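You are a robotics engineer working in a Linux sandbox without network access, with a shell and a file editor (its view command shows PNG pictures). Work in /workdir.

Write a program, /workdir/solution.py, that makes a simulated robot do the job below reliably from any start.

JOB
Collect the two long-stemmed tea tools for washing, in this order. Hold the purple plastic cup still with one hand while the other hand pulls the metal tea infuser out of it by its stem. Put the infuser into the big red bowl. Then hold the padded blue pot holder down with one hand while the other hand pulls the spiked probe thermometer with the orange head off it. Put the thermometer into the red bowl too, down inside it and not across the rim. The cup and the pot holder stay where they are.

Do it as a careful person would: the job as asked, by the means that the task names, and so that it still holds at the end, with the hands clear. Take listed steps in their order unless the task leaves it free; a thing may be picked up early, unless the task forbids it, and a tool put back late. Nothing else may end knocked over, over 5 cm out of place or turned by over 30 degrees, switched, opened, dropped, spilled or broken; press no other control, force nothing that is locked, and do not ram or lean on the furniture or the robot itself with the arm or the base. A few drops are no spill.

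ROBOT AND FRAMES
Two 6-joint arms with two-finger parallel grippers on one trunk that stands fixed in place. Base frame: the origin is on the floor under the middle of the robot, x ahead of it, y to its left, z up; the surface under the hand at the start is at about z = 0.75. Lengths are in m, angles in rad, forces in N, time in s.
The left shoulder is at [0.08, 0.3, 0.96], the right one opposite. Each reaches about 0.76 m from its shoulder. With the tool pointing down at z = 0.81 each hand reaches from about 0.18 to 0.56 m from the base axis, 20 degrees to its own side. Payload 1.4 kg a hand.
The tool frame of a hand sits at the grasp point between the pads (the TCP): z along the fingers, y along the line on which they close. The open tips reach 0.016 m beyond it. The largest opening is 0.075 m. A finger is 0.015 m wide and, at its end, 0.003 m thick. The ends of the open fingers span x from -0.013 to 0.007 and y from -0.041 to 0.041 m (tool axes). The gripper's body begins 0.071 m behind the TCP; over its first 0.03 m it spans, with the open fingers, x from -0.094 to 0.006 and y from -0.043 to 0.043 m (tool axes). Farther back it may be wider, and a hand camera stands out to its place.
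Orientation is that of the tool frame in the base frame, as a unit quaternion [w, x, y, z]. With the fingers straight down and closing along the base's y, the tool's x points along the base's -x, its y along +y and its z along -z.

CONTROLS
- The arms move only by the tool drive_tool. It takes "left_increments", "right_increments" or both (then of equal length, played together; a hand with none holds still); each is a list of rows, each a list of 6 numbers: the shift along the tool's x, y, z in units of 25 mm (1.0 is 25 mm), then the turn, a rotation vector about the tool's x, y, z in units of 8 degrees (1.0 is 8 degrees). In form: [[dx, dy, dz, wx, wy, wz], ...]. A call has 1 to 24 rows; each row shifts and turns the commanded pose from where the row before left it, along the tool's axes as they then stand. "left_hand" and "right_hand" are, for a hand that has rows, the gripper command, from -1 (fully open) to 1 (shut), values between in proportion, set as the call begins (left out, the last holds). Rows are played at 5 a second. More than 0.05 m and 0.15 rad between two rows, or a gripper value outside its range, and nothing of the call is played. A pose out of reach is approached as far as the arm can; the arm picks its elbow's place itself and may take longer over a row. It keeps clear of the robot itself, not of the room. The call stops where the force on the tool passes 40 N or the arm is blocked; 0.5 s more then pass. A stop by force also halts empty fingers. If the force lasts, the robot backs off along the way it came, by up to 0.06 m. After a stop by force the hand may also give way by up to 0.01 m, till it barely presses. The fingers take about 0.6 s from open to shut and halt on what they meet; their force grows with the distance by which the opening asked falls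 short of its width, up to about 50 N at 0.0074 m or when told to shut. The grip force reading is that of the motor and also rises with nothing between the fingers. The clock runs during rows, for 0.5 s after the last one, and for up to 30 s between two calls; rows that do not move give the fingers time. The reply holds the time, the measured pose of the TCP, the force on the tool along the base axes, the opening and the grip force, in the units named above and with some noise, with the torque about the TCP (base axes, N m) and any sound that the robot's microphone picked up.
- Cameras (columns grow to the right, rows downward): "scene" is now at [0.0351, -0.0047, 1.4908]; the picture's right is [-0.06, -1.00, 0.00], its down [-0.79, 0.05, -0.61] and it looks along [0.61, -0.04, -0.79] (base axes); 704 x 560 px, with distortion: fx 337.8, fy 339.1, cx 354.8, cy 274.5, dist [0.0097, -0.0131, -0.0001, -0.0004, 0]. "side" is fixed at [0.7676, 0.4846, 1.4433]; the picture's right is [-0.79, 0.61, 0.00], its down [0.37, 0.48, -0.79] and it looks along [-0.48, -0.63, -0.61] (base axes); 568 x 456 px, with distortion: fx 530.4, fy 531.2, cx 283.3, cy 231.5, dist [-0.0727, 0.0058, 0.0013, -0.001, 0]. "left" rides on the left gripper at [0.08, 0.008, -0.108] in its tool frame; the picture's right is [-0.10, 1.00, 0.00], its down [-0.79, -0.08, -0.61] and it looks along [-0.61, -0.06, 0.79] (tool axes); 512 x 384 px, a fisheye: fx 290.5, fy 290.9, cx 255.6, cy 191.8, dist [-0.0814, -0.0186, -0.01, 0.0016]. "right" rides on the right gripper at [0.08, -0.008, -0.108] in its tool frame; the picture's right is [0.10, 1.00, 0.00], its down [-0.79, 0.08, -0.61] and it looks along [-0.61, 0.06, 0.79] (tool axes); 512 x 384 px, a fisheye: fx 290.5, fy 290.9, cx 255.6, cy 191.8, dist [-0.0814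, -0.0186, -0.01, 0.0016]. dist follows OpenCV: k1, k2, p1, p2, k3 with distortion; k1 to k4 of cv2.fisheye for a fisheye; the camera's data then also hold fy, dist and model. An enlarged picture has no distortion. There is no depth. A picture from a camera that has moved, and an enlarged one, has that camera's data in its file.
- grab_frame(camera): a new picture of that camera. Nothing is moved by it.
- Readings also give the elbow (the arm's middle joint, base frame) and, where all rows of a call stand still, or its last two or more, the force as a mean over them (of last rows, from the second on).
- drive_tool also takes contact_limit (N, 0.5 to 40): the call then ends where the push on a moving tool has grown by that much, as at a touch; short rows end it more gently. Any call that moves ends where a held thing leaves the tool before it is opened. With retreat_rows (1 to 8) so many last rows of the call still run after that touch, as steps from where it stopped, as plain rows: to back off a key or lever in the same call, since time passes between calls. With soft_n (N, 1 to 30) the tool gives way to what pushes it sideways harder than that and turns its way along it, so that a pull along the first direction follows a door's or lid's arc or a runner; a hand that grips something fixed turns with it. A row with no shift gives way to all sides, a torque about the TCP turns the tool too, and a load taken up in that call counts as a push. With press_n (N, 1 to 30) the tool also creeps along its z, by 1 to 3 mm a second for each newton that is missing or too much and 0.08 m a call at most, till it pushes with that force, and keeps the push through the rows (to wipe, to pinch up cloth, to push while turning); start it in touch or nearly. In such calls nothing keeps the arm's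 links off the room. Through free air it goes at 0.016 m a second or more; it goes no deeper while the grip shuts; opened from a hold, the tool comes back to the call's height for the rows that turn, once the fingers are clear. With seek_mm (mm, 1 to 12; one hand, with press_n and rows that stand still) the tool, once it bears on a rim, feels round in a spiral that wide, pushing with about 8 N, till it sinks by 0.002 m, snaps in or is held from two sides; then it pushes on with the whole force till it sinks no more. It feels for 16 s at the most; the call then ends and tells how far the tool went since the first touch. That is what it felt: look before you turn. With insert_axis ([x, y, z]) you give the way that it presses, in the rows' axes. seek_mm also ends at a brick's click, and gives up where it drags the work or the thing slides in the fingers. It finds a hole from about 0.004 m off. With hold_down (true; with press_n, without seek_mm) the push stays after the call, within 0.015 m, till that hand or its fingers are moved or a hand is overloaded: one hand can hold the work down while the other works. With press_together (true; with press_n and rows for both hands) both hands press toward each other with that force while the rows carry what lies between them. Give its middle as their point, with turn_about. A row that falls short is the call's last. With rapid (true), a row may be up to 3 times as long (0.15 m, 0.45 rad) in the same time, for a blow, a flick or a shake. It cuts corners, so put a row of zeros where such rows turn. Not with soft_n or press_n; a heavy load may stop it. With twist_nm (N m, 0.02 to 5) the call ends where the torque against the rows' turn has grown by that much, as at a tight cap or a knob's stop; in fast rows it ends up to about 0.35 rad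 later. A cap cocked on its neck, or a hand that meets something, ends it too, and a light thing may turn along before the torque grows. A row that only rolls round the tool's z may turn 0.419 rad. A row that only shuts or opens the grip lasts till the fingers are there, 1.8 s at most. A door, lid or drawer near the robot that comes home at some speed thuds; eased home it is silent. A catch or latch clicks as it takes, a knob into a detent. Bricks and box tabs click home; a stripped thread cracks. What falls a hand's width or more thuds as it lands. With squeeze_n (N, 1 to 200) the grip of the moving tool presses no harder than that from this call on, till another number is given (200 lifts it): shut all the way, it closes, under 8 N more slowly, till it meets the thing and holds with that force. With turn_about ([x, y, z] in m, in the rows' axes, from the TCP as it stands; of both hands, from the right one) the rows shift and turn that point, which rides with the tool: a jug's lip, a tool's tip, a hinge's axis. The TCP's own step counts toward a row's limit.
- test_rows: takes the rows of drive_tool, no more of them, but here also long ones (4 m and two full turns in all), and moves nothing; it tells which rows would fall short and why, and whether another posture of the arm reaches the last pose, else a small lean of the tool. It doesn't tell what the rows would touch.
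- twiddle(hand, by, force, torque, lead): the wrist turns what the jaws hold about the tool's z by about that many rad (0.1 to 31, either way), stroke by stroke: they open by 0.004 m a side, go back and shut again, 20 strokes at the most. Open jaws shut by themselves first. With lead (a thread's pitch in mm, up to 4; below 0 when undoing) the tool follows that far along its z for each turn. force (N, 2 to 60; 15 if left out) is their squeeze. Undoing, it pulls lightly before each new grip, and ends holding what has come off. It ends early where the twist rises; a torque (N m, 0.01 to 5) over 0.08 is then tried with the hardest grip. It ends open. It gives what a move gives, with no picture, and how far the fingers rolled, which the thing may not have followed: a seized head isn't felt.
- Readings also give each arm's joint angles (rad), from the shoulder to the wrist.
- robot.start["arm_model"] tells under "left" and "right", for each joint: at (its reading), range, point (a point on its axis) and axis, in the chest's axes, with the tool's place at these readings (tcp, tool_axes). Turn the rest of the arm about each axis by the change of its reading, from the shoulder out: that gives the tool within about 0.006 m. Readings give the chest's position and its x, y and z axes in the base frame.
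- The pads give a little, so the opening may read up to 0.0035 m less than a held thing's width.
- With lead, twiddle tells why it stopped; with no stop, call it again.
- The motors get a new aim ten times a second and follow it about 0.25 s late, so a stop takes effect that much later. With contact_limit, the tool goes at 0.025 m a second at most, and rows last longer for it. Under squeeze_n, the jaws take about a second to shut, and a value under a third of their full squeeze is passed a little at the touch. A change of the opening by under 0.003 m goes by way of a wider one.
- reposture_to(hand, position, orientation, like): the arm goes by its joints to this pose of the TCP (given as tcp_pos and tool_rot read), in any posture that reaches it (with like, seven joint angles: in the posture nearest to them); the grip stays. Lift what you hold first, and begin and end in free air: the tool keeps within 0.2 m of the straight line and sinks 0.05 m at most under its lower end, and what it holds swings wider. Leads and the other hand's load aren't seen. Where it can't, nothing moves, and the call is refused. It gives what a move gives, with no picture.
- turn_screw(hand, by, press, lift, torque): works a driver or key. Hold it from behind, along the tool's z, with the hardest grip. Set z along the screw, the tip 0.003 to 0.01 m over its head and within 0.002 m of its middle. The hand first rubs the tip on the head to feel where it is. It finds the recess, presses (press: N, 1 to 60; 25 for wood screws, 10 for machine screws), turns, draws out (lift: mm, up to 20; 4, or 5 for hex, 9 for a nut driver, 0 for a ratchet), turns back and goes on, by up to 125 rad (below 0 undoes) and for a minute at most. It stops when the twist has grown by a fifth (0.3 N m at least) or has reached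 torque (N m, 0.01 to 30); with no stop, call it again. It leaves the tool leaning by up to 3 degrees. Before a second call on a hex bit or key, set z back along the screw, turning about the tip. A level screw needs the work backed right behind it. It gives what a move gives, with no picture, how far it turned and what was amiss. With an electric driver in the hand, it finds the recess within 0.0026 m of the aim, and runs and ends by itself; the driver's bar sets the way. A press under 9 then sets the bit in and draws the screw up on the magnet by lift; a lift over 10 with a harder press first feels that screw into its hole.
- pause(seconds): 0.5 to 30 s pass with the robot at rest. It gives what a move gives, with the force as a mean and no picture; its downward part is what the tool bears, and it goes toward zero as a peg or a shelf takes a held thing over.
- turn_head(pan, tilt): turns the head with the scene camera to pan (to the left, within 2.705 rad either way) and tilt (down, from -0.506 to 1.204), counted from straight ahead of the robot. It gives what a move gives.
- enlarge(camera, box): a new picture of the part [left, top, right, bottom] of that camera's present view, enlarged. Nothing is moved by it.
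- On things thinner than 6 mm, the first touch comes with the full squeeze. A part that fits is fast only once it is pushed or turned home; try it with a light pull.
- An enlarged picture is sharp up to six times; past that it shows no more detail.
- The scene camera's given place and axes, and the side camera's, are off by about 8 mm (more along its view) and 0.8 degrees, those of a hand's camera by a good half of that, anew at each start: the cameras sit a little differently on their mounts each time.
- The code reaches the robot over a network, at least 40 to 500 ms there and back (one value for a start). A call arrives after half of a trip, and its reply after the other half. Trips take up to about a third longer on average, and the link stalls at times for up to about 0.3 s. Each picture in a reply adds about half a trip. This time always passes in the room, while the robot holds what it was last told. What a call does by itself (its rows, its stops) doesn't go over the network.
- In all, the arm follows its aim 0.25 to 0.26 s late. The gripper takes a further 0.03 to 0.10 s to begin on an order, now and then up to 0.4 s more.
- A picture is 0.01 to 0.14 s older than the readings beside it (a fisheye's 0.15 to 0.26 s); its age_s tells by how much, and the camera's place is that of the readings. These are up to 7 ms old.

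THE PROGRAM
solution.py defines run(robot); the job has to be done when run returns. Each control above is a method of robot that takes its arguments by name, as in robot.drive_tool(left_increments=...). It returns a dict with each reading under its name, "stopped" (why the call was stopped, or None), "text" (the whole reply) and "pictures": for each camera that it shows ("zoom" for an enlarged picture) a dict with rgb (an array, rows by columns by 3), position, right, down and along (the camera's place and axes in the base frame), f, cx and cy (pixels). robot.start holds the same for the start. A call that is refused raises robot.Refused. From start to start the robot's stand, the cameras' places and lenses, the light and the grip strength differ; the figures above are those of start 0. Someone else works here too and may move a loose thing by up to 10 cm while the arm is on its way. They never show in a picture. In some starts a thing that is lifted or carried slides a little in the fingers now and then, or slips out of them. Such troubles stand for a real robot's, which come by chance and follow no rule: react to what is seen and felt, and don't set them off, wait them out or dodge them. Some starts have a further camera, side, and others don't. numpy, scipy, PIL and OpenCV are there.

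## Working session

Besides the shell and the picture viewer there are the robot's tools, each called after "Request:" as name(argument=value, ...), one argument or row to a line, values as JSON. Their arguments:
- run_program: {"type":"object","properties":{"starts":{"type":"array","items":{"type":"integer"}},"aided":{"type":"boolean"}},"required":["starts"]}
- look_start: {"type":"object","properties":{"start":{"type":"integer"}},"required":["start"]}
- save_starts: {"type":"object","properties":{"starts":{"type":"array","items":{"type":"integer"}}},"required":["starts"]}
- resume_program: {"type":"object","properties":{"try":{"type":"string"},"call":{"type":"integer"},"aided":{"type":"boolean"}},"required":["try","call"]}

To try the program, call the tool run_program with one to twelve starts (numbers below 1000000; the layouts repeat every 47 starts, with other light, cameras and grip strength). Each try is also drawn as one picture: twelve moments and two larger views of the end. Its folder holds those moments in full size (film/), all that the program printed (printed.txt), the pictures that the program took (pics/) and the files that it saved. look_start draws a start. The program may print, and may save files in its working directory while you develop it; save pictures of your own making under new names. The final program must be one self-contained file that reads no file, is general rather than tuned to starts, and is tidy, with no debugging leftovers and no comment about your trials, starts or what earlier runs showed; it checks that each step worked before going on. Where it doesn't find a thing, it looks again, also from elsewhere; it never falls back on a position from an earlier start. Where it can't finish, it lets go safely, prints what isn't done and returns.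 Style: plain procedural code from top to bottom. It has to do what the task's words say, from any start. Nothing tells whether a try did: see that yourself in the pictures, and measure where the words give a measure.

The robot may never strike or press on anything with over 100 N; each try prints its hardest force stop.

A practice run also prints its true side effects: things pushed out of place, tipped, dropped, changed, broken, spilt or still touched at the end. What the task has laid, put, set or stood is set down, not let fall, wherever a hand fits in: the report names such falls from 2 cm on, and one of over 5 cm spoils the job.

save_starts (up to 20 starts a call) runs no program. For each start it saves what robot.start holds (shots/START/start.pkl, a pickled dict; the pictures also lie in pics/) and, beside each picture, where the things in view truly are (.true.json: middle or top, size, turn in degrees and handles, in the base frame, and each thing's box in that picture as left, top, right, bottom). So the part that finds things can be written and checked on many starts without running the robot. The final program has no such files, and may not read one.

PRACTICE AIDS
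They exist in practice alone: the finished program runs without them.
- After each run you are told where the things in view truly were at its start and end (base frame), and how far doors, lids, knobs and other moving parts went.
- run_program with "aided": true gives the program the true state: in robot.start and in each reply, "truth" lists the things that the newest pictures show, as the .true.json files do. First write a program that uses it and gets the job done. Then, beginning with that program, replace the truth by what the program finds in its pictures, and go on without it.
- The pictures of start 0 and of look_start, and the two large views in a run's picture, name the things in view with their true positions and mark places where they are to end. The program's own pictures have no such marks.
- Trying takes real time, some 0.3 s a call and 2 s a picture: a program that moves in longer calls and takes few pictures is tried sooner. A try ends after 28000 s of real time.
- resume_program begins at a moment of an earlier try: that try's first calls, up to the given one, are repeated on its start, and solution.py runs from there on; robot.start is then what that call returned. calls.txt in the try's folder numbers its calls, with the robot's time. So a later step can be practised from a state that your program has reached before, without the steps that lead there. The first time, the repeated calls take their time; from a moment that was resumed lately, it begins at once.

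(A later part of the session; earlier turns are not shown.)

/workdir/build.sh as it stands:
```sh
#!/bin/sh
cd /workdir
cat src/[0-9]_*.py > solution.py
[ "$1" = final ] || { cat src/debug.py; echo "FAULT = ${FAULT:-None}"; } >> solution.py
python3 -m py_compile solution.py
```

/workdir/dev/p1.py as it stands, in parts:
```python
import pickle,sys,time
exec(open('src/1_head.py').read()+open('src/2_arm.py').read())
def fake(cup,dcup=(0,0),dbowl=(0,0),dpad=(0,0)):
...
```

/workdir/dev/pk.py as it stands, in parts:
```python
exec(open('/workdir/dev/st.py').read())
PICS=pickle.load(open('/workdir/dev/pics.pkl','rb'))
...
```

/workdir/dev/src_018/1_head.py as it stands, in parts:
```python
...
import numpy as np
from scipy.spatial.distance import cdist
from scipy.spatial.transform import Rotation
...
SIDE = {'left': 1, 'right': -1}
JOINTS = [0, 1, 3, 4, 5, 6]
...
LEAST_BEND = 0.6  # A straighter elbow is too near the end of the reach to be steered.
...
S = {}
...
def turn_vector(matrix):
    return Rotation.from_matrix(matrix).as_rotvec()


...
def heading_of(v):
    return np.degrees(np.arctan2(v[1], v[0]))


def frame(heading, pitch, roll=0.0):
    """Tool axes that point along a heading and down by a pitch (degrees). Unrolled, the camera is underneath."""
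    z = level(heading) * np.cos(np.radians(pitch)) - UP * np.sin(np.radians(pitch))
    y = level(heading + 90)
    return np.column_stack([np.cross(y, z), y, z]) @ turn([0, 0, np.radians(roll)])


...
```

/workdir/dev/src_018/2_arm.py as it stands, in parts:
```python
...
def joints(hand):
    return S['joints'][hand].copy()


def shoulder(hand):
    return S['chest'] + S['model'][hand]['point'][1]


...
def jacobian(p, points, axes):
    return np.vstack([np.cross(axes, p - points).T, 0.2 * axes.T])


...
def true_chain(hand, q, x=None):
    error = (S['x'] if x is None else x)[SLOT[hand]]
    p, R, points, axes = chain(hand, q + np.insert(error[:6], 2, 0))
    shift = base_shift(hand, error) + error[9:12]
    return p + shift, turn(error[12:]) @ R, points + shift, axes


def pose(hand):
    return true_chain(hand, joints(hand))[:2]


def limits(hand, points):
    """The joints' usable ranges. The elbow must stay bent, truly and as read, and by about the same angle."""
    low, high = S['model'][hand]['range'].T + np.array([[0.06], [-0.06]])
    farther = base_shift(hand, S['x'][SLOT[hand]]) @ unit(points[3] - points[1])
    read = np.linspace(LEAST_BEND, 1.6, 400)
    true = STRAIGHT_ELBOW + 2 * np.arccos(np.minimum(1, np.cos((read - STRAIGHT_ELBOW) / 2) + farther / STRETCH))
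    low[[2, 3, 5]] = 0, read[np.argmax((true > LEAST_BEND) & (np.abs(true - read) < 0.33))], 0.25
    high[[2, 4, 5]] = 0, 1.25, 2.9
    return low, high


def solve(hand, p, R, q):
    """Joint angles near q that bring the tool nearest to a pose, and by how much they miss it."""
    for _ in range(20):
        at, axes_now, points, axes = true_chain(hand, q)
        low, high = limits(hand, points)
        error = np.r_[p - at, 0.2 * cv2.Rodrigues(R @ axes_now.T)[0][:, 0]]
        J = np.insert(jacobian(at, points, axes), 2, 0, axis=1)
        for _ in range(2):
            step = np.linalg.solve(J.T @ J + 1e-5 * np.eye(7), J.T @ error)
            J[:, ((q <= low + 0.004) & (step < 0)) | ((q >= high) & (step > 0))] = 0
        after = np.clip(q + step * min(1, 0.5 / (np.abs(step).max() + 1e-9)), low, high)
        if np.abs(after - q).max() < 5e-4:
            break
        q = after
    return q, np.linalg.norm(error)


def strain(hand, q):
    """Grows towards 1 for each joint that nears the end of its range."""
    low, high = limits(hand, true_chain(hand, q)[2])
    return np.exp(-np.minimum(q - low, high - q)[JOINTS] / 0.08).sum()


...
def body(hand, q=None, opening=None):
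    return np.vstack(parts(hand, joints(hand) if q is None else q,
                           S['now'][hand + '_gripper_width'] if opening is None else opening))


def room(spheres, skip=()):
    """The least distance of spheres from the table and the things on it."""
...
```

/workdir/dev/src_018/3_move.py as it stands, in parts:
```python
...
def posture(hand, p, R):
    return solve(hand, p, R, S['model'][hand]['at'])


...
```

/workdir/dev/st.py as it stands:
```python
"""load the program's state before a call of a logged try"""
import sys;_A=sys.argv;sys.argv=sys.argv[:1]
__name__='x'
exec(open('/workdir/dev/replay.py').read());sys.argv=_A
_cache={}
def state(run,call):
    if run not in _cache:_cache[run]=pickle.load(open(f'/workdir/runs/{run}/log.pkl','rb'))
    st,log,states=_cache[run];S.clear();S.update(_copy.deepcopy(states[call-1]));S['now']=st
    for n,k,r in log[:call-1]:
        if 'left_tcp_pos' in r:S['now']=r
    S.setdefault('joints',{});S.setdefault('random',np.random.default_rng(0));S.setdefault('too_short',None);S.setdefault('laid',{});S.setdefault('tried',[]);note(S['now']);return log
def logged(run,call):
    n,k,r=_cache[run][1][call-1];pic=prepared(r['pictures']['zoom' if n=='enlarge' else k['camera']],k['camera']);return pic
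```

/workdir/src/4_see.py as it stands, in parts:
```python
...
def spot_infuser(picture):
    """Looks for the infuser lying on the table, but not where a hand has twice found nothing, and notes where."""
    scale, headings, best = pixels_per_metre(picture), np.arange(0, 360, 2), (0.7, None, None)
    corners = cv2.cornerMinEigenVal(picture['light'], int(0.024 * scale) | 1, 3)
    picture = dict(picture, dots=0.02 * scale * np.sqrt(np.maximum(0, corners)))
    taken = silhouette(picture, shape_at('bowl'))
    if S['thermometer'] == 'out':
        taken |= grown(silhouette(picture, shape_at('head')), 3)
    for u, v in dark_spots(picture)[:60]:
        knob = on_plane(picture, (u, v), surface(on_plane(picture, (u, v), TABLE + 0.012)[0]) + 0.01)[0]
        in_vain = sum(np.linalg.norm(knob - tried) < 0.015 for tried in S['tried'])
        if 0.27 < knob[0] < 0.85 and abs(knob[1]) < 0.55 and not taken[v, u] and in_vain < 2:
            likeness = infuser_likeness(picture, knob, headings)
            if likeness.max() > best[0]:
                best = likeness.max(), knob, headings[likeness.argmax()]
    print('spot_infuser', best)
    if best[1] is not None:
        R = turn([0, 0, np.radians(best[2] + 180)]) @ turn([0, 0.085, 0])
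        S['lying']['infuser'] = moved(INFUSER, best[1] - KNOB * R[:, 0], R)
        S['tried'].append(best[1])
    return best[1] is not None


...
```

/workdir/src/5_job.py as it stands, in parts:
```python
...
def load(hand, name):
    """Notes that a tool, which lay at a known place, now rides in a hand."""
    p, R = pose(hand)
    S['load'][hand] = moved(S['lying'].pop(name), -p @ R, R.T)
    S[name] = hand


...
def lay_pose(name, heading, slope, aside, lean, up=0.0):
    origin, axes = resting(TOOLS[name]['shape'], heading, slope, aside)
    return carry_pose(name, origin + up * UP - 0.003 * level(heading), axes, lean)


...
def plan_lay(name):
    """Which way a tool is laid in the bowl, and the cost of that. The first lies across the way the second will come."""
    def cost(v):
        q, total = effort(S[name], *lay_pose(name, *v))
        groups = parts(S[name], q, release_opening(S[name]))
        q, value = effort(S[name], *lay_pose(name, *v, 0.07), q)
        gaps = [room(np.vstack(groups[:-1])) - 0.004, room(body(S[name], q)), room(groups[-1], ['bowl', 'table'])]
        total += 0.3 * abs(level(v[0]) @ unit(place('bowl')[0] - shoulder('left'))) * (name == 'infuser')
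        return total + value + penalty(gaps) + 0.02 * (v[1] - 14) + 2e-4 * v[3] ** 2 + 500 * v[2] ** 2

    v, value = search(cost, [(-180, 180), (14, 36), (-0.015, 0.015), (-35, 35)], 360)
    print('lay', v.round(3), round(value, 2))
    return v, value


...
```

```bash
cd /workdir && sed -i 's/np.arange(0, 360, 2), (0.7, None, None)/np.arange(0, 360, 2), (0.8, None, None)/' src/4_see.py && tail -45 runs/018_start8/printed.txt | cut -c1-220; ls runs/018_start8 runs/018_start8/film; python3 - <<'EOF'
import pickle
st,log,states=pickle.load(open('/workdir/runs/018_start8/log.pkl','rb'))
for c,(n,k,r) in list(enumerate(log,1))[-22:]:
    for t in r.get('truth') or []:
        if t['name'] in('probe thermometer','popcorn bowl','tea infuser'):print(c,n,{a:b for a,b in t.items() if a!='box'})
EOF
```

```text
   [237] contact move [ 1.7 -0.7  6.3] [-1.2, -0.4, 4.7]
   [238] contact move [-0.1 -0.7  0.6] [-0.6, 0.7, 1.9]
Trouble: shuffled
STEP clear_hands [] at call 241 bowl unknown t 549.3
   [242] scene dtcp  {'cup': [0, 0, 0], 'bowl': [0, 0, 0], 'pad': [0, 0, 0]} [(14, {'cup': 0.4, 'bowl': 0.5, 'pad': 0.2})] 1 
STEP find_tool ['thermometer'] at call 242 bowl unknown t 549.3
   [243] scene dtcp  {'cup': [0, 0, 0], 'bowl': [0, 0, 0], 'pad': [0, 0, 0]} [(17, {'cup': 0.4, 'bowl': 0.7, 'pad': 0.1})] 1 
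filling 27.5 27.1
STEP look_around [] at call 243 bowl unknown t 549.3
   [245] left dtcp [-1.0, 0.0, -1.0] {'cup': [-1, 0, 0], 'bowl': [0, 0, 0], 'pad': [0, 0, 0]} [(16, {'cup': 0.5, 'bowl': 0.6, 'pad': 0.2})] 1 
   [245] left dtcp [0.0, 0.0, -0.0] {} [] 0 
   [248] right dtcp [1.0, -1.0, 2.0] {'cup': [0, 0, 0], 'bowl': [0, 0, 0], 'pad': [0, 0, 0]} [(18, {'cup': 0.3, 'bowl': 0.5, 'pad': 0.4})] 1 
   [248] right dtcp [-0.0, 0.0, 0.0] {'cup': [0, 0, 0], 'bowl': [0, 0, 0], 'pad': [0, 0, 0]} [(14, {'cup': 0.3, 'bowl': 0.4, 'pad': 0.4})] 1 
   [250] scene dtcp  {'cup': [0, 0, 0], 'bowl': [0, 0, 0], 'pad': [0, 0, 0], 'head': [6, 32, 0]} [(28, {'cup': 0.5, 'bowl': 0.7, 'pad': 0.2, 'head': 0.5})] 1 
LYING thermometer [0.466 0.335 0.76 ] 76 {'centre': [0.462, 0.335, 0.762], 'size': [0.192, 0.028, 0.016], 'yaw': 79.0, 'tilt': 0, 'foot_top_z': [0.754, 0.77]}
STEP pick_up ['thermometer'] at call 250 bowl out t 563.7
plan_pick (np.float64(0.03035765776666163), 'left', ({'opening': 0.05, 'widths': (0.012, 0.033), 'x': 0.008}, 0, np.float64(83.60158956720488), np.float64(-0.4471957466496186)))
   [253] left dtcp [-1.0, 1.0, 1.0] {'head': [1, 0, -1]} [(5, {'head': 0.5})] 1 
   [255] left dtcp [1.0, -2.0, -1.0] {'head': [0, 0, 0]} [(3, {'head': 0.4})] 1 
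   [256-256] straight left [0.454 0.286 0.77 ] err [ 0.6 -0.8  0.3] [ 0. -0.  0.] room 0.030 gap 0.505
   [257] grip left 0.0274 True
   [258] left dtcp [-0.0, 0.0, 0.0] {'head': [0, 0, 0]} [(4, {'head': 0.5})] 1 
   [259-259] straight left [0.452 0.281 0.82 ] err [-1.   0.7 -1. ] [0.2 0.4 0.1] room 0.030 gap 0.505
STEP lay_in_bowl ['thermometer'] at call 259 bowl left t 583.1
lay [-72.715  14.      0.013  17.026] 0.52
   [262] left dtcp [-1.0, 3.0, -2.0] {'cup': [0, 0, 0], 'bowl': [0, 0, 0]} [(14, {'cup': 0.5, 'bowl': 0.5})] 1 
   [263-263] straight left [ 0.505 -0.051  0.865] err [-1.  -0.8  0.3] [-0.1 -0.2  0.2] room 0.030 gap 0.221
   [264] left dtcp [1.0, 1.0, -2.0] {'bowl': [0, 0, 0]} [(6, {'bowl': 0.5})] 1 
   [265-265] straight left [ 0.505 -0.051  0.848] err [ 1.  -2.   1.9] [-0.3 -0.2 -0.3] room 0.030 gap 0.225
   [266] contact move [ 0.3  2.2 -1.8] [-0.3, -1.3, 1.4]
   [267] contact move [-1.6  0.7 -1.9] [-0.6, 1.3, 0.8]
   [268] contact move [0.6 1.9 0.4] [-0.1, -0.3, 1.1]
   [269] contact move [ 0.  -0.3  1.8] [0.7, -0.1, 1.4]
   [270] contact move [ 3.1 -1.7  3.5] [2.9, -2.8, 2.4]
   [271] contact move [ 2.8 -3.4  9. ] [-2.7, 4.0, 2.4]
   [272] contact move [ 0.5 -0.1  0.5] [2.5, -1.3, 1.3]
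STEP find_tool ['thermometer'] at call 275 bowl unknown t 621.3
   [276] scene dtcp  {'cup': [0, 0, 0], 'bowl': [0, -1, 0], 'pad': [0, 0, 0]} [(19, {'cup': 0.5, 'bowl': 0.6, 'pad': 0.2})] 1 
filling 27.2 46.6
STEP clear_hands [] at call 276 bowl bowl t 621.3
   [277] scene dtcp  {'cup': [0, 0, 0], 'bowl': [0, 0, 0], 'pad': [0, 0, 0]} [(19, {'cup': 0.5, 'bowl': 0.6, 'pad': 0.2})] 1 
The infuser is in the bowl.
The thermometer is in the bowl.
cpu 98.258002416 est {'cup': [0.6624, 0.1015, 0.7522, 0.3385], 'bowl': [0.5093, -0.1002, 0.7538, 0.5688], 'pad': [0.473, 0.1267, 0.7477, -0.0391], 'head': [0.4525, 0.2796, 0.7508, 1.3659]}
                                                                                                                                                                                                                            
runs/018_start8:
calls.txt
film
film.png
log.pkl
pics
printed.txt
solution.py

runs/018_start8/film:
00_0s.png
01_21s.png
02_54s.png
03_92s.png
04_119s.png
05_157s.png
06_199s.png
07_252s.png
08_317s.png
09_417s.png
10_517s.png
11_625s.png
258 grab_frame {'name': 'tea infuser', 'centre': [0.508, -0.088, 0.789], 'size': [0.04, 0.039, 0.14], 'yaw': -55.0, 'tilt': 81, 'foot_top_z': [0.751, 0.827]}
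258 grab_frame {'name': 'popcorn bowl', 'top': [0.507, -0.101, 0.76], 'size': [0.09, 0.09], 'yaw': -89.0}
258 grab_frame {'name': 'probe thermometer', 'centre': [0.462, 0.335, 0.762], 'size': [0.192, 0.028, 0.016], 'yaw': 78.0, 'tilt': 0, 'foot_top_z': [0.754, 0.77]}
258 grab_frame {'name': 'popcorn bowl', 'centre': [0.507, -0.101, 0.805], 'size': [0.22, 0.22, 0.101], 'yaw': -89.0, 'tilt': 0, 'foot_top_z': [0.754, 0.855]}
259 drive_tool {'name': 'tea infuser', 'centre': [0.508, -0.088, 0.789], 'size': [0.04, 0.039, 0.14], 'yaw': -55.0, 'tilt': 81, 'foot_top_z': [0.751, 0.827]}
259 drive_tool {'name': 'popcorn bowl', 'top': [0.507, -0.101, 0.76], 'size': [0.09, 0.09], 'yaw': -89.0}
259 drive_tool {'name': 'probe thermometer', 'centre': [0.459, 0.333, 0.813], 'size': [0.192, 0.028, 0.016], 'yaw': 79.0, 'tilt': 0, 'foot_top_z': [0.804, 0.821]}
259 drive_tool {'name': 'popcorn bowl', 'centre': [0.507, -0.101, 0.805], 'size': [0.22, 0.22, 0.101], 'yaw': -89.0, 'tilt': 0, 'foot_top_z': [0.754, 0.855]}
260 drive_tool {'name': 'tea infuser', 'centre': [0.508, -0.088, 0.789], 'size': [0.04, 0.039, 0.14], 'yaw': -55.0, 'tilt': 81, 'foot_top_z': [0.751, 0.827]}
260 drive_tool {'name': 'popcorn bowl', 'top': [0.507, -0.101, 0.76], 'size': [0.09, 0.09], 'yaw': -89.0}
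260 drive_tool {'name': 'probe thermometer', 'centre': [0.519, 0.008, 0.895], 'size': [0.192, 0.028, 0.016], 'yaw': -44.0, 'tilt': 8, 'foot_top_z': [0.878, 0.913]}
260 drive_tool {'name': 'popcorn bowl', 'centre': [0.507, -0.101, 0.805], 'size': [0.22, 0.22, 0.101], 'yaw': -89.0, 'tilt': 0, 'foot_top_z': [0.754, 0.855]}
261 drive_tool {'name': 'tea infuser', 'centre': [0.508, -0.088, 0.789], 'size': [0.04, 0.039, 0.14], 'yaw': -55.0, 'tilt': 81, 'foot_top_z': [0.751, 0.827]}
261 drive_tool {'name': 'popcorn bowl', 'top': [0.507, -0.101, 0.76], 'size': [0.09, 0.09], 'yaw': -89.0}
261 drive_tool {'name': 'probe thermometer', 'centre': [0.5, -0.08, 0.878], 'size': [0.192, 0.028, 0.016], 'yaw': -72.0, 'tilt': 13, 'foot_top_z': [0.858, 0.898]}
261 drive_tool {'name': 'popcorn bowl', 'centre': [0.507, -0.101, 0.805], 'size': [0.22, 0.22, 0.101], 'yaw': -89.0, 'tilt': 0, 'foot_top_z': [0.754, 0.855]}
262 grab_frame {'name': 'tea infuser', 'centre': [0.508, -0.088, 0.789], 'size': [0.04, 0.039, 0.14], 'yaw': -55.0, 'tilt': 81, 'foot_top_z': [0.751, 0.827]}
262 grab_frame {'name': 'popcorn bowl', 'top': [0.507, -0.101, 0.76], 'size': [0.09, 0.09], 'yaw': -89.0}
262 grab_frame {'name': 'probe thermometer', 'centre': [0.5, -0.08, 0.878], 'size': [0.192, 0.028, 0.016], 'yaw': -72.0, 'tilt': 13, 'foot_top_z': [0.858, 0.898]}
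262 grab_frame {'name': 'popcorn bowl', 'centre': [0.507, -0.101, 0.805], 'size': [0.22, 0.22, 0.101], 'yaw': -89.0, 'tilt': 0, 'foot_top_z': [0.754, 0.855]}
263 drive_tool {'name': 'tea infuser', 'centre': [0.507, -0.089, 0.789], 'size': [0.04, 0.039, 0.14], 'yaw': -56.0, 'tilt': 81, 'foot_top_z': [0.751, 0.827]}
263 drive_tool {'name': 'popcorn bowl', 'top': [0.506, -0.101, 0.76], 'size': [0.09, 0.09], 'yaw': -90.0}
263 drive_tool {'name': 'probe thermometer', 'centre': [0.521, -0.102, 0.867], 'size': [0.192, 0.028, 0.016], 'yaw': -73.0, 'tilt': 22, 'foot_top_z': [0.833, 0.901]}
263 drive_tool {'name': 'popcorn bowl', 'centre': [0.506, -0.101, 0.805], 'size': [0.22, 0.22, 0.101], 'yaw': -90.0, 'tilt': 0, 'foot_top_z': [0.754, 0.855]}
264 grab_frame {'name': 'tea infuser', 'centre': [0.507, -0.089, 0.789], 'size': [0.04, 0.039, 0.14], 'yaw': -56.0, 'tilt': 81, 'foot_top_z': [0.751, 0.827]}
264 grab_frame {'name': 'popcorn bowl', 'top': [0.506, -0.101, 0.76], 'size': [0.09, 0.09], 'yaw': -90.0}
264 grab_frame {'name': 'probe thermometer', 'centre': [0.521, -0.102, 0.867], 'size': [0.192, 0.028, 0.016], 'yaw': -73.0, 'tilt': 22, 'foot_top_z': [0.833, 0.901]}
264 grab_frame {'name': 'popcorn bowl', 'centre': [0.506, -0.101, 0.805], 'size': [0.22, 0.22, 0.101], 'yaw': -90.0, 'tilt': 0, 'foot_top_z': [0.754, 0.855]}
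265 drive_tool {'name': 'tea infuser', 'centre': [0.507, -0.089, 0.789], 'size': [0.04, 0.039, 0.14], 'yaw': -56.0, 'tilt': 81, 'foot_top_z': [0.751, 0.827]}
265 drive_tool {'name': 'popcorn bowl', 'top': [0.506, -0.101, 0.76], 'size': [0.09, 0.09], 'yaw': -90.0}
265 drive_tool {'name': 'probe thermometer', 'centre': [0.522, -0.105, 0.855], 'size': [0.192, 0.028, 0.016], 'yaw': -73.0, 'tilt': 22, 'foot_top_z': [0.82, 0.89]}
265 drive_tool {'name': 'popcorn bowl', 'centre': [0.506, -0.101, 0.805], 'size': [0.22, 0.22, 0.101], 'yaw': -90.0, 'tilt': 0, 'foot_top_z': [0.754, 0.855]}
266 drive_tool {'name': 'tea infuser', 'centre': [0.507, -0.089, 0.789], 'size': [0.04, 0.039, 0.14], 'yaw': -56.0, 'tilt': 81, 'foot_top_z': [0.751, 0.827]}
266 drive_tool {'name': 'popcorn bowl', 'top': [0.506, -0.101, 0.76], 'size': [0.09, 0.09], 'yaw': -90.0}
266 drive_tool {'name': 'probe thermometer', 'centre': [0.52, -0.102, 0.845], 'size': [0.192, 0.028, 0.016], 'yaw': -73.0, 'tilt': 22, 'foot_top_z': [0.81, 0.879]}
266 drive_tool {'name': 'popcorn bowl', 'centre': [0.506, -0.101, 0.805], 'size': [0.22, 0.22, 0.101], 'yaw': -90.0, 'tilt': 0, 'foot_top_z': [0.754, 0.855]}
267 drive_tool {'name': 'tea infuser', 'centre': [0.507, -0.089, 0.789], 'size': [0.04, 0.039, 0.14], 'yaw': -56.0, 'tilt': 81, 'foot_top_z': [0.751, 0.827]}
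267 drive_tool {'name': 'popcorn bowl', 'top': [0.506, -0.101, 0.76], 'size': [0.09, 0.09], 'yaw': -90.0}
267 drive_tool {'name': 'probe thermometer', 'centre': [0.52, -0.102, 0.839], 'size': [0.192, 0.028, 0.016], 'yaw': -73.0, 'tilt': 22, 'foot_top_z': [0.804, 0.873]}
267 drive_tool {'name': 'popcorn bowl', 'centre': [0.506, -0.101, 0.805], 'size': [0.22, 0.22, 0.101], 'yaw': -90.0, 'tilt': 0, 'foot_top_z': [0.754, 0.855]}
268 drive_tool {'name': 'tea infuser', 'centre': [0.507, -0.089, 0.789], 'size': [0.04, 0.039, 0.14], 'yaw': -56.0, 'tilt': 81, 'foot_top_z': [0.751, 0.827]}
268 drive_tool {'name': 'popcorn bowl', 'top': [0.506, -0.101, 0.76], 'size': [0.09, 0.09], 'yaw': -90.0}
268 drive_tool {'name': 'probe thermometer', 'centre': [0.52, -0.103, 0.835], 'size': [0.192, 0.028, 0.016], 'yaw': -73.0, 'tilt': 22, 'foot_top_z': [0.801, 0.87]}
268 drive_tool {'name': 'popcorn bowl', 'centre': [0.506, -0.101, 0.805], 'size': [0.22, 0.22, 0.101], 'yaw': -90.0, 'tilt': 0, 'foot_top_z': [0.754, 0.855]}
269 drive_tool {'name': 'tea infuser', 'centre': [0.507, -0.088, 0.789], 'size': [0.04, 0.039, 0.14], 'yaw': -56.0, 'tilt': 81, 'foot_top_z': [0.751, 0.827]}
269 drive_tool {'name': 'popcorn bowl', 'top': [0.506, -0.101, 0.76], 'size': [0.09, 0.09], 'yaw': -90.0}
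269 drive_tool {'name': 'probe thermometer', 'centre': [0.521, -0.103, 0.831], 'size': [0.192, 0.028, 0.016], 'yaw': -73.0, 'tilt': 22, 'foot_top_z': [0.796, 0.866]}
269 drive_tool {'name': 'popcorn bowl', 'centre': [0.506, -0.101, 0.805], 'size': [0.22, 0.22, 0.101], 'yaw': -90.0, 'tilt': 0, 'foot_top_z': [0.754, 0.855]}
270 drive_tool {'name': 'tea infuser', 'centre': [0.507, -0.089, 0.789], 'size': [0.04, 0.039, 0.14], 'yaw': -56.0, 'tilt': 81, 'foot_top_z': [0.751, 0.827]}
270 drive_tool {'name': 'popcorn bowl', 'top': [0.507, -0.101, 0.76], 'size': [0.09, 0.09], 'yaw': -90.0}
270 drive_tool {'name': 'probe thermometer', 'centre': [0.523, -0.106, 0.827], 'size': [0.192, 0.028, 0.016], 'yaw': -73.0, 'tilt': 23, 'foot_top_z': [0.791, 0.864]}
270 drive_tool {'name': 'popcorn bowl', 'centre': [0.507, -0.101, 0.805], 'size': [0.22, 0.22, 0.101], 'yaw': -90.0, 'tilt': 0, 'foot_top_z': [0.754, 0.855]}
271 drive_tool {'name': 'tea infuser', 'centre': [0.508, -0.089, 0.789], 'size': [0.04, 0.039, 0.14], 'yaw': -56.0, 'tilt': 81, 'foot_top_z': [0.751, 0.827]}
271 drive_tool {'name': 'popcorn bowl', 'top': [0.507, -0.102, 0.76], 'size': [0.09, 0.09], 'yaw': -90.0}
271 drive_tool {'name': 'probe thermometer', 'centre': [0.524, -0.106, 0.827], 'size': [0.192, 0.028, 0.016], 'yaw': -73.0, 'tilt': 23, 'foot_top_z': [0.791, 0.864]}
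271 drive_tool {'name': 'popcorn bowl', 'centre': [0.507, -0.102, 0.805], 'size': [0.22, 0.22, 0.101], 'yaw': -90.0, 'tilt': 0, 'foot_top_z': [0.754, 0.855]}
272 drive_tool {'name': 'tea infuser', 'centre': [0.508, -0.089, 0.789], 'size': [0.04, 0.039, 0.14], 'yaw': -56.0, 'tilt': 81, 'foot_top_z': [0.751, 0.827]}
272 drive_tool {'name': 'popcorn bowl', 'top': [0.507, -0.102, 0.76], 'size': [0.09, 0.09], 'yaw': -90.0}
272 drive_tool {'name': 'probe thermometer', 'centre': [0.524, -0.107, 0.827], 'size': [0.192, 0.028, 0.016], 'yaw': -73.0, 'tilt': 23, 'foot_top_z': [0.791, 0.864]}
272 drive_tool {'name': 'popcorn bowl', 'centre': [0.507, -0.102, 0.805], 'size': [0.22, 0.22, 0.101], 'yaw': -90.0, 'tilt': 0, 'foot_top_z': [0.754, 0.855]}
273 drive_tool {'name': 'tea infuser', 'centre': [0.515, -0.096, 0.789], 'size': [0.04, 0.039, 0.14], 'yaw': -55.0, 'tilt': 81, 'foot_top_z': [0.751, 0.827]}
273 drive_tool {'name': 'popcorn bowl', 'top': [0.507, -0.102, 0.76], 'size': [0.09, 0.09], 'yaw': -90.0}
273 drive_tool {'name': 'probe thermometer', 'centre': [0.513, -0.125, 0.815], 'size': [0.192, 0.028, 0.016], 'yaw': -81.0, 'tilt': 37, 'foot_top_z': [0.757, 0.872]}
273 drive_tool {'name': 'popcorn bowl', 'centre': [0.507, -0.102, 0.805], 'size': [0.22, 0.22, 0.101], 'yaw': -90.0, 'tilt': 0, 'foot_top_z': [0.754, 0.855]}
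274 drive_tool {'name': 'tea infuser', 'centre': [0.515, -0.096, 0.789], 'size': [0.04, 0.039, 0.14], 'yaw': -55.0, 'tilt': 81, 'foot_top_z': [0.751, 0.827]}
274 drive_tool {'name': 'popcorn bowl', 'top': [0.507, -0.102, 0.76], 'size': [0.09, 0.09], 'yaw': -90.0}
274 drive_tool {'name': 'probe thermometer', 'centre': [0.513, -0.125, 0.815], 'size': [0.192, 0.028, 0.016], 'yaw': -81.0, 'tilt': 37, 'foot_top_z': [0.757, 0.872]}
274 drive_tool {'name': 'popcorn bowl', 'centre': [0.507, -0.102, 0.805], 'size': [0.22, 0.22, 0.101], 'yaw': -90.0, 'tilt': 0, 'foot_top_z': [0.754, 0.855]}
275 drive_tool {'name': 'tea infuser', 'centre': [0.515, -0.096, 0.789], 'size': [0.04, 0.039, 0.14], 'yaw': -55.0, 'tilt': 81, 'foot_top_z': [0.751, 0.827]}
275 drive_tool {'name': 'popcorn bowl', 'top': [0.507, -0.102, 0.76], 'size': [0.09, 0.09], 'yaw': -90.0}
275 drive_tool {'name': 'probe thermometer', 'centre': [0.513, -0.125, 0.815], 'size': [0.192, 0.028, 0.016], 'yaw': -81.0, 'tilt': 37, 'foot_top_z': [0.757, 0.872]}
275 drive_tool {'name': 'popcorn bowl', 'centre': [0.507, -0.102, 0.805], 'size': [0.22, 0.22, 0.101], 'yaw': -90.0, 'tilt': 0, 'foot_top_z': [0.754, 0.855]}
276 enlarge {'name': 'tea infuser', 'centre': [0.515, -0.096, 0.789], 'size': [0.04, 0.039, 0.14], 'yaw': -55.0, 'tilt': 81, 'foot_top_z': [0.751, 0.827]}
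276 enlarge {'name': 'popcorn bowl', 'top': [0.507, -0.102, 0.76], 'size': [0.09, 0.09], 'yaw': -90.0}
276 enlarge {'name': 'probe thermometer', 'centre': [0.513, -0.125, 0.815], 'size': [0.192, 0.028, 0.016], 'yaw': -81.0, 'tilt': 37, 'foot_top_z': [0.757, 0.872]}
276 enlarge {'name': 'popcorn bowl', 'centre': [0.507, -0.102, 0.805], 'size': [0.22, 0.22, 0.101], 'yaw': -90.0, 'tilt': 0, 'foot_top_z': [0.754, 0.855]}
277 enlarge {'name': 'tea infuser', 'centre': [0.515, -0.096, 0.789], 'size': [0.04, 0.039, 0.14], 'yaw': -55.0, 'tilt': 81, 'foot_top_z': [0.751, 0.827]}
277 enlarge {'name': 'popcorn bowl', 'top': [0.507, -0.102, 0.76], 'size': [0.09, 0.09], 'yaw': -90.0}
277 enlarge {'name': 'probe thermometer', 'centre': [0.513, -0.125, 0.815], 'size': [0.192, 0.028, 0.016], 'yaw': -81.0, 'tilt': 37, 'foot_top_z': [0.757, 0.872]}
277 enlarge {'name': 'popcorn bowl', 'centre': [0.507, -0.102, 0.805], 'size': [0.22, 0.22, 0.101], 'yaw': -90.0, 'tilt': 0, 'foot_top_z': [0.754, 0.855]}
278 drive_tool {'name': 'tea infuser', 'centre': [0.515, -0.096, 0.789], 'size': [0.04, 0.039, 0.14], 'yaw': -55.0, 'tilt': 81, 'foot_top_z': [0.751, 0.827]}
278 drive_tool {'name': 'popcorn bowl', 'top': [0.507, -0.102, 0.76], 'size': [0.09, 0.09], 'yaw': -90.0}
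278 drive_tool {'name': 'probe thermometer', 'centre': [0.513, -0.125, 0.815], 'size': [0.192, 0.028, 0.016], 'yaw': -81.0, 'tilt': 37, 'foot_top_z': [0.757, 0.872]}
278 drive_tool {'name': 'popcorn bowl', 'centre': [0.507, -0.102, 0.805], 'size': [0.22, 0.22, 0.101], 'yaw': -90.0, 'tilt': 0, 'foot_top_z': [0.754, 0.855]}
279 drive_tool {'name': 'tea infuser', 'centre': [0.515, -0.096, 0.789], 'size': [0.04, 0.039, 0.14], 'yaw': -55.0, 'tilt': 81, 'foot_top_z': [0.751, 0.827]}
279 drive_tool {'name': 'popcorn bowl', 'top': [0.507, -0.102, 0.76], 'size': [0.09, 0.09], 'yaw': -90.0}
279 drive_tool {'name': 'probe thermometer', 'centre': [0.513, -0.125, 0.815], 'size': [0.192, 0.028, 0.016], 'yaw': -81.0, 'tilt': 37, 'foot_top_z': [0.757, 0.872]}
279 drive_tool {'name': 'popcorn bowl', 'centre': [0.507, -0.102, 0.805], 'size': [0.22, 0.22, 0.101], 'yaw': -90.0, 'tilt': 0, 'foot_top_z': [0.754, 0.855]}
```

```bash
cd /workdir && cat > dev/t1.py <<'EOF'
exec(open('/workdir/dev/st.py').read())
log=state('018_start8',260);v=[-72.715,14,0.013,17.026]
for up in(0,0.045,0.07,0.09,0.11):
    p,R=lay_pose('thermometer',*v,up);q,miss=posture('left',p,R);a,b=true_chain('left',q)[:2]
    print(up,p,a-p,np.degrees(turn_vector(b@R.T)),miss,q,room(body('left',q)))
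for c in(261,262,263,264):
    state('018_start8',c);print(c,pose('left')[0],joints('left'),room(body('left')),len(log[c-2][1].get('left_increments',[])),log[c-2][2]['text'][:150].replace('\n',' | '))
EOF
python3 dev/t1.py; grep -h "^lay" runs/017_*/printed.txt runs/015_*/printed.txt
```

```text
0 [ 0.505 -0.051  0.819] [-0.  0. -0.] [-0. -0. -0.] 7.220701633043469e-07 [ 0.734  1.018  0.     0.98   0.683  1.635 -0.544] -0.0015423964511767788
0.045 [ 0.505 -0.051  0.864] [-0.  0. -0.] [-0. -0. -0.] 1.4458307870469974e-06 [ 0.734  0.99   0.     0.854  0.837  1.635 -0.544] 0.011638070464956112
0.07 [ 0.505 -0.051  0.889] [-0.  0. -0.] [-0. -0. -0.] 5.2806249957821824e-06 [ 0.734  0.994  0.     0.747  0.94   1.635 -0.544] 0.020723428896961892
0.09 [ 0.505 -0.051  0.909] [-0.  0. -0.] [-0.001 -0.001 -0.   ] 2.5897578455243808e-05 [ 0.734  1.016  0.     0.625  1.04   1.635 -0.544] 0.03
0.11 [ 0.505 -0.051  0.929] [-0.021  0.019 -0.044] [5.593 6.168 0.004] 0.006100239466508706 [ 0.734  1.055  0.     0.618  1.154  1.635 -0.544] 0.005955576685846838
261 [0.482 0.043 0.901] [ 0.598  0.924  0.     0.783  1.211  1.646 -0.193] 0.03 24 t: 594.1 | left_tcp_pos: [0.4788, 0.04, 0.9029] | left_tool_rot: [0.117, 0.379, 0.918, 0.014] | left_ft_force: [6.9, -3.6, 0.8] | left_ft_torque: [0.06, 0.09,
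262 [ 0.485 -0.031  0.884] [ 0.733  1.069  0.     0.595  1.174  1.638 -0.545] 0.004651848271866158 9 t: 596.6 | left_tcp_pos: [0.4813, -0.0337, 0.8854] | left_tool_rot: [0.154, 0.585, 0.796, 0.019] | left_ft_force: [-2.9, 3.4, -0.8] | left_mean force: [-5.8, 
263 [ 0.484 -0.028  0.882] [ 0.733  1.069  0.     0.595  1.174  1.638 -0.545] 0.002570335876642075 0 taken
264 [ 0.504 -0.052  0.865] [ 0.743  0.985  0.     0.858  0.826  1.651 -0.539] 0.012321628290566981 6 t: 598.8 | left_tcp_pos: [0.5018, -0.057, 0.8692] | left_tool_rot: [0.237, 0.573, 0.784, 0.015] | left_ft_force: [5.0, -3.9, 0.0] | left_mean force: [5.38, -3
lay [42.909 25.827 -0.    -1.286] 0.18
lay [-70.034  20.      0.001   5.761] 0.44
lay [46.86  23.99  -0.    -3.687] 0.14
lay [-63.283  20.229   0.015  13.385] 0.56
lay [42.465 24.323 -0.    -0.572] 0.15
lay [-66.202  20.      0.003   0.51 ] 0.45
lay [46.717 24.632 -0.001 -4.464] 0.15
lay [43.151 25.371 -0.001 -1.165] 0.17
lay [-69.575  20.      0.005   6.638] 0.39
lay [46.16  24.254  0.    -4.621] 0.14
lay [-63.1    20.129   0.014  12.426] 0.63
lay [42.064 24.684 -0.    -0.198] 0.15
lay [-70.034  20.      0.003   5.56 ] 0.43
lay [46.713 24.837 -0.001 -1.444] 0.15
lay [-62.832  20.33    0.014  11.863] 0.58
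lay [24.993 25.496 -0.    -0.308] 0.17
lay [-54.949  12.      0.014   7.733] 0.45
lay [-9.45  26.542  0.001  0.431] 0.18
lay [-88.592  12.      0.015   5.073] 0.43
lay [-5.67  25.32   0.001  0.907] 0.17
lay [-80.709  12.      0.015  12.965] 0.4
lay [-0.402 24.798  0.     4.762] 0.17
lay [-75.141  12.      0.011   6.878] 0.48
lay [33.335 26.416 -0.    -0.104] 0.18
lay [-48.263  12.      0.011   6.906] 0.34
lay [30.123 26.505  0.     0.773] 0.18
lay [-32.053  12.      0.014   7.786] 0.58
lay [31.715 27.358 -0.    -1.185] 0.19
lay [-71.682  12.622  -0.004  -3.052] 0.36
lay [64.019 25.182 -0.    -5.317] 0.17
lay [-36.752  12.788  -0.008  -5.485] 0.31
```

```bash
cd /workdir && python3 - <<'EOF'
p='src/2_arm.py'
s=open(p).read()
a=s.index('def solve(hand'); b=s.index('def strain')
s=s[:a]+'''def joint_step(J, error):
    step = np.linalg.solve(J.T @ J + (1e-5 + 0.1 * error @ error) * np.eye(7), J.T @ error)
    return step * min(1, 0.5 / (np.abs(step).max() + 1e-9))


def solve(hand, p, R, q):
    """Joint angles near q that bring the tool nearest to a pose, and by how much they miss it."""
    after = q
    for _ in range(20):
        q = after
        at, axes_now, points, axes = true_chain(hand, q)
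        low, high = limits(hand, points)
        error = np.r_[p - at, 0.2 * cv2.Rodrigues(R @ axes_now.T)[0][:, 0]]
        J, stuck = np.insert(jacobian(at, points, axes), 2, 0, axis=1), np.zeros(7, bool)
        for _ in range(3):
            taken = (after - q) * stuck
            wanted = q + taken + joint_step(J * ~stuck, error - J @ taken)
            after = np.clip(wanted, low, high)
            if np.allclose(after, wanted):
                break
            stuck |= after != wanted
        if np.abs(after - q).max() < 5e-4:
            break
    return q, np.linalg.norm(error)


'''+s[b:]
open(p,'w').write(s)
EOF
cat > dev/t2.py <<'EOF'
exec(open('/workdir/dev/st.py').read())
import time
new=solve
s=open('/workdir/dev/src_018/2_arm.py').read();exec(s[s.index('def solve(hand'):s.index('def strain')]);old=solve;solve=new
log=state('018_start8',260);rng=np.random.default_rng(1);rows=[]
for i in range(1500):
    hand=['left','right'][i%2]
    p=np.array([rng.uniform(0.35,0.66),SIDE[hand]*rng.uniform(-0.15,0.3),rng.uniform(0.77,1.0)])
    R=frame(heading_of(p-shoulder(hand))+rng.uniform(-50,50),rng.uniform(0,95),rng.uniform(-30,30));row=[]
    for f in(old,new):
        t=time.process_time();q,m=f(hand,p,R,S['model'][hand]['at']);t=time.process_time()-t
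        a,b=true_chain(hand,q)[:2];row+=[m,np.linalg.norm(np.r_[p-a,0.2*turn_vector(R@b.T)]),t]
    rows.append(row)
r=np.array(rows);print('mean',r.mean(0).round(5),'reachable',(r[:,1]<1e-3).sum(),(r[:,4]<1e-3).sum())
print('misreported',(abs(r[:,0]-r[:,1])>2e-3).sum(),(abs(r[:,3]-r[:,4])>2e-3).sum())
d=r[:,4]-r[:,1];print('new better',(d<-1e-3).sum(),'new worse',(d>1e-3).sum());print(r[np.argsort(-d)[:8]][:,[1,4]])
near=np.minimum(r[:,1],r[:,4])<0.03;print('near: better',(d[near]<-1e-3).sum(),'worse',(d[near]>1e-3).sum());print(r[near][np.argsort(-d[near])[:8]][:,[1,4]])
EOF
python3 dev/t2.py; python3 dev/t1.py | head -5
```

```text
mean [0.02  0.019 0.003 0.015 0.015 0.003] reachable 1078 1078
misreported 107 0
new better 126 new worse 55
[[0.041 0.11 ]
 [0.024 0.092]
 [0.039 0.105]
 [0.042 0.099]
 [0.021 0.077]
 [0.017 0.07 ]
 [0.026 0.076]
 [0.041 0.09 ]]
near: better 20 worse 23
[[0.024 0.092]
 [0.021 0.077]
 [0.017 0.07 ]
 [0.026 0.076]
 [0.021 0.064]
 [0.028 0.064]
 [0.019 0.052]
 [0.014 0.046]]
0 [ 0.505 -0.051  0.819] [-0.  0. -0.] [-0. -0. -0.] 1.5802755203940658e-06 [ 0.734  1.018  0.     0.98   0.683  1.635 -0.544] -0.0015430557753691237
0.045 [ 0.505 -0.051  0.864] [-0.  0. -0.] [-0.    -0.001 -0.   ] 7.147453396449894e-06 [ 0.734  0.99   0.     0.854  0.837  1.635 -0.544] 0.011634011825999113
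0.07 [ 0.505 -0.051  0.889] [-0.  0. -0.] [-0.001 -0.001 -0.   ] 2.5162776621442242e-05 [ 0.734  0.994  0.     0.747  0.94   1.635 -0.544] 0.020707668293595705
0.09 [ 0.505 -0.051  0.909] [-0.  0. -0.] [-0. -0. -0.] 1.0609594463019219e-06 [ 0.734  1.017  0.     0.625  1.04   1.635 -0.544] 0.03
0.11 [ 0.505 -0.051  0.929] [-0.002  0.002 -0.001] [-0.637 -0.798 -0.163] 0.004670606192763695 [ 0.734  0.982  0.     0.62   1.062  1.635 -0.547] 0.03
```

```bash
cd /workdir && python3 - <<'EOF'
p='src/2_arm.py'
s=open(p).read()
a=s.index('def joint_step'); b=s.index('def strain')
s=s[:a]+'''def solve(hand, p, R, q):
    """Joint angles near q that bring the tool nearest to a pose, and by how much they miss it."""
    step = np.zeros(6)
    for _ in range(20):
        q = q + np.insert(step * min(1, 0.5 / (np.abs(step).max() + 1e-9)), 2, 0)
        at, axes_now, points, axes = true_chain(hand, q)
        low, high = limits(hand, points)
        error = np.r_[p - at, 0.2 * cv2.Rodrigues(R @ axes_now.T)[0][:, 0]]
        damped = np.vstack([jacobian(at, points, axes), (0.003 + 0.3 * np.linalg.norm(error)) * np.eye(6)])
        step = lsq_linear(damped, np.r_[error, np.zeros(6)], ((low - q)[JOINTS], (high - q)[JOINTS]), 'bvls').x
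        if np.abs(step).max() < 5e-4:
            break
    return q, np.linalg.norm(error)


'''+s[b:]
s=s.replace("""    low[[2, 3, 5]] = 0, read[np.argmax((true > LEAST_BEND) & (np.abs(true - read) < 0.33))], 0.25
    high[[2, 4, 5]] = 0, 1.25, 2.9
""","""    low[[3, 5]] = read[np.argmax((true > LEAST_BEND) & (np.abs(true - read) < 0.33))], 0.25
    high[[4, 5]] = 1.25, 2.9
""")
open(p,'w').write(s)
p='src/1_head.py'
s=open(p).read()
s=s.replace("from scipy.spatial.distance","from scipy.optimize import lsq_linear\nfrom scipy.spatial.distance")
open(p,'w').write(s)
EOF
sed -i "s/s\[s.index('def solve(hand'):s.index('def strain')\]/s[s.index('def limits(hand'):s.index('def strain')].replace('limits','limits0')/" dev/t2.py
python3 dev/t2.py; python3 dev/t1.py | head -5; python3 -c "
import pickle
st=pickle.load(open('/workdir/runs/018_start8/log.pkl','rb'))[0];print(st['arm_model']['left']['range'],st['arm_model']['left']['at'])
import scipy;print(scipy.__version__)"
```

```text
mean [0.02  0.019 0.003 0.013 0.013 0.003] reachable 1078 1078
misreported 107 0
new better 203 new worse 0
[[0. 0.]
 [0. 0.]
 [0. 0.]
 [0. 0.]
 [0. 0.]
 [0. 0.]
 [0. 0.]
 [0. 0.]]
near: better 48 worse 0
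[[0. 0.]
 [0. 0.]
 [0. 0.]
 [0. 0.]
 [0. 0.]
 [0. 0.]
 [0. 0.]
 [0. 0.]]
0 [ 0.505 -0.051  0.819] [-0.  0. -0.] [-0. -0. -0.] 2.010983244826004e-06 [ 0.734  1.018  0.     0.98   0.683  1.635 -0.544] -0.001543383789428753
0.045 [ 0.505 -0.051  0.864] [-0.  0. -0.] [-0.001 -0.001 -0.   ] 9.084389366756793e-06 [ 0.734  0.99   0.     0.854  0.837  1.635 -0.544] 0.01163256600936377
0.07 [ 0.505 -0.051  0.889] [-0.  0. -0.] [-0. -0. -0.] 1.5481791846774268e-07 [ 0.734  0.994  0.     0.747  0.94   1.635 -0.544] 0.02072716734999119
0.09 [ 0.505 -0.051  0.909] [-0.  0. -0.] [-0. -0. -0.] 1.3386543189753844e-06 [ 0.734  1.017  0.     0.625  1.04   1.635 -0.544] 0.03
0.11 [ 0.505 -0.051  0.929] [-0.002  0.002 -0.001] [-0.637 -0.798 -0.163] 0.004670606312018191 [ 0.734  0.982  0.     0.62   1.062  1.635 -0.547] 0.03
[[-2.58309, 3.01942], [-1.53589, 2.05949], [0.0, 0.0], [0.03491, 3.05433], [-1.53589, 1.53589], [0.03491, 3.10669], [-2.05949, 2.05949]] [0.00576, 0.46757, 0.0, 1.62682, 1.04371, 1.56312, -0.00419]
1.16.1
```

```bash
cd /workdir && sed -i 's/0.02 \* (v\[1\] - 14)/0.02 * (v[1] - 22)/; s/\[(-180, 180), (14, 36)/[(-180, 180), (22, 36)/' src/5_job.py && ./build.sh && (python3 dev/fake.py 7 1 > /tmp/f1.txt 2>&1 & python3 dev/fake.py 3 2 > /tmp/f2.txt 2>&1; wait); grep -hv "^ *$" /tmp/f1.txt | grep -v "^   \[" | cut -c1-200; grep -hv "^ *$" /tmp/f2.txt | grep -v "^   \[" | cut -c1-200
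```

```text
STEP clear_hands [] at call 2 unknown out t 0.0
STEP find_tool ['infuser'] at call 6 unknown out t 0.0
filling 10000.0 0.0
STEP pull_infuser [] at call 8 cup out t 0.0
plan_pull [-80.122  26.772   0.063  75.488   7.876] 0.47
plan_pull [-78.093  26.375   0.063  74.432   8.249] 0.49
plan_pull [-78.093  26.375   0.063  73.073   7.791] 0.52
   FAKE grip cup [-3.3  0.2 12.9]
plan_pull [-78.093  26.375   0.063  72.503   7.429] 0.53
   FAKE grip infuser [-0.   0.7  4. ]
STEP lay_in_bowl ['infuser'] at call 33 right out t 0.0
lay [47.04  26.01  -0.001 -2.301] 0.14
   FAKE release infuser gap to bowl 0.0003
STEP find_tool ['infuser'] at call 47 unknown out t 0.0
filling 0.0 30.6
LYING thermometer [0.431 0.155 0.771] -89 None
STEP pick_up ['thermometer'] at call 49 bowl out t 0.0
plan_pick (np.float64(0.031219490103970283), 'left', ({'opening': 0.05, 'widths': (0.012, 0.033), 'x': 0.008}, 0, np.float64(82.2457832152835), np.float64(-0.15999646356633848)))
plan_press [ -0.005   0.062  21.452  57.133 -89.945] 0.29
press [-0.  0.  0.] [-0.2, -0.1, -0.9]
   FAKE grip thermometer [7.  0.  2.1]
STEP lay_in_bowl ['thermometer'] at call 68 bowl left t 0.0
lay [-72.563  22.     -0.012  -8.015] 0.56
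   FAKE release thermometer gap to bowl -0.0015
STEP find_tool ['thermometer'] at call 83 bowl unknown t 0.0
filling 30.6 48.7
STEP clear_hands [] at call 84 bowl bowl t 0.0
The infuser is in the bowl.
The thermometer is in the bowl.
cpu 49.633397754 est {'cup': [0.6094, 0.15, 0.7512, -0.0131], 'bowl': [0.4526, -0.0491, 0.7537, 0.6045], 'pad': [0.4209, 0.168, 0.7499, 1.5709], 'head': [0.4319, 0.2131, 0.7617, 4.7167]}
{('right', 'body'): (0.0209, 10), ('right', 'fingers'): (0.0296, 32), ('right', 'hands'): (0.0106, 19), ('right', 'bend'): (0.1127, 19), ('left', 'body'): (0.0165, 60), ('left', 'fingers'): (0.0144, 6
STEP clear_hands [] at call 2 unknown out t 0.0
STEP find_tool ['infuser'] at call 6 unknown out t 0.0
filling 10000.0 0.0
STEP pull_infuser [] at call 8 cup out t 0.0
plan_pull [-68.238  25.51    0.063  70.896   4.806] 0.8
plan_pull [-66.08   24.939   0.063  70.382   5.306] 0.86
plan_pull [-66.08   24.939   0.063  68.43    4.823] 0.99
   FAKE grip cup [-2.2 -0.4 12.7]
plan_pull [-66.08   24.939   0.063  67.274   4.285] 1.04
   FAKE grip infuser [0.8 0.6 3.8]
STEP lay_in_bowl ['infuser'] at call 33 right out t 0.0
lay [46.681 24.792 -0.001 -4.558] 0.11
   FAKE release infuser gap to bowl 0.0006
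STEP find_tool ['infuser'] at call 47 unknown out t 0.0
filling 0.0 31.4
LYING thermometer [0.481 0.105 0.771] -90 None
STEP pick_up ['thermometer'] at call 49 bowl out t 0.0
plan_pick (np.float64(0.12798509396801847), 'left', ({'opening': 0.05, 'widths': (0.012, 0.033), 'x': 0.008}, 0, np.float64(83.61150122133708), np.float64(0.5269463984431602)))
plan_press [ -0.062   0.003  13.754  56.945 -89.037] 0.3
press [0.     0.     0.0027] [-0.2, -0.1, 0.1]
   FAKE grip thermometer [ 7.3 -0.2  2.6]
STEP lay_in_bowl ['thermometer'] at call 68 bowl left t 0.0
lay [-65.429  22.402   0.004   5.58 ] 0.58
   FAKE release thermometer gap to bowl -0.0017
STEP find_tool ['thermometer'] at call 83 bowl unknown t 0.0
filling 31.7 50.4
STEP clear_hands [] at call 84 bowl bowl t 0.0
The infuser is in the bowl.
The thermometer is in the bowl.
cpu 51.511224596 est {'cup': [0.6593, 0.1, 0.7509, 0.1448], 'bowl': [0.5025, -0.099, 0.7538, 0.5451], 'pad': [0.4707, 0.1181, 0.7493, 0.0021], 'head': [0.4814, 0.1628, 0.7621, 4.7144]}
{('right', 'body'): (0.0143, 13), ('right', 'fingers'): (0.0287, 32), ('right', 'hands'): (0.0055, 17), ('right', 'bend'): (-0.0, 10), ('left', 'body'): (0.0105, 21), ('left', 'fingers'): (0.0132, 60)
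```

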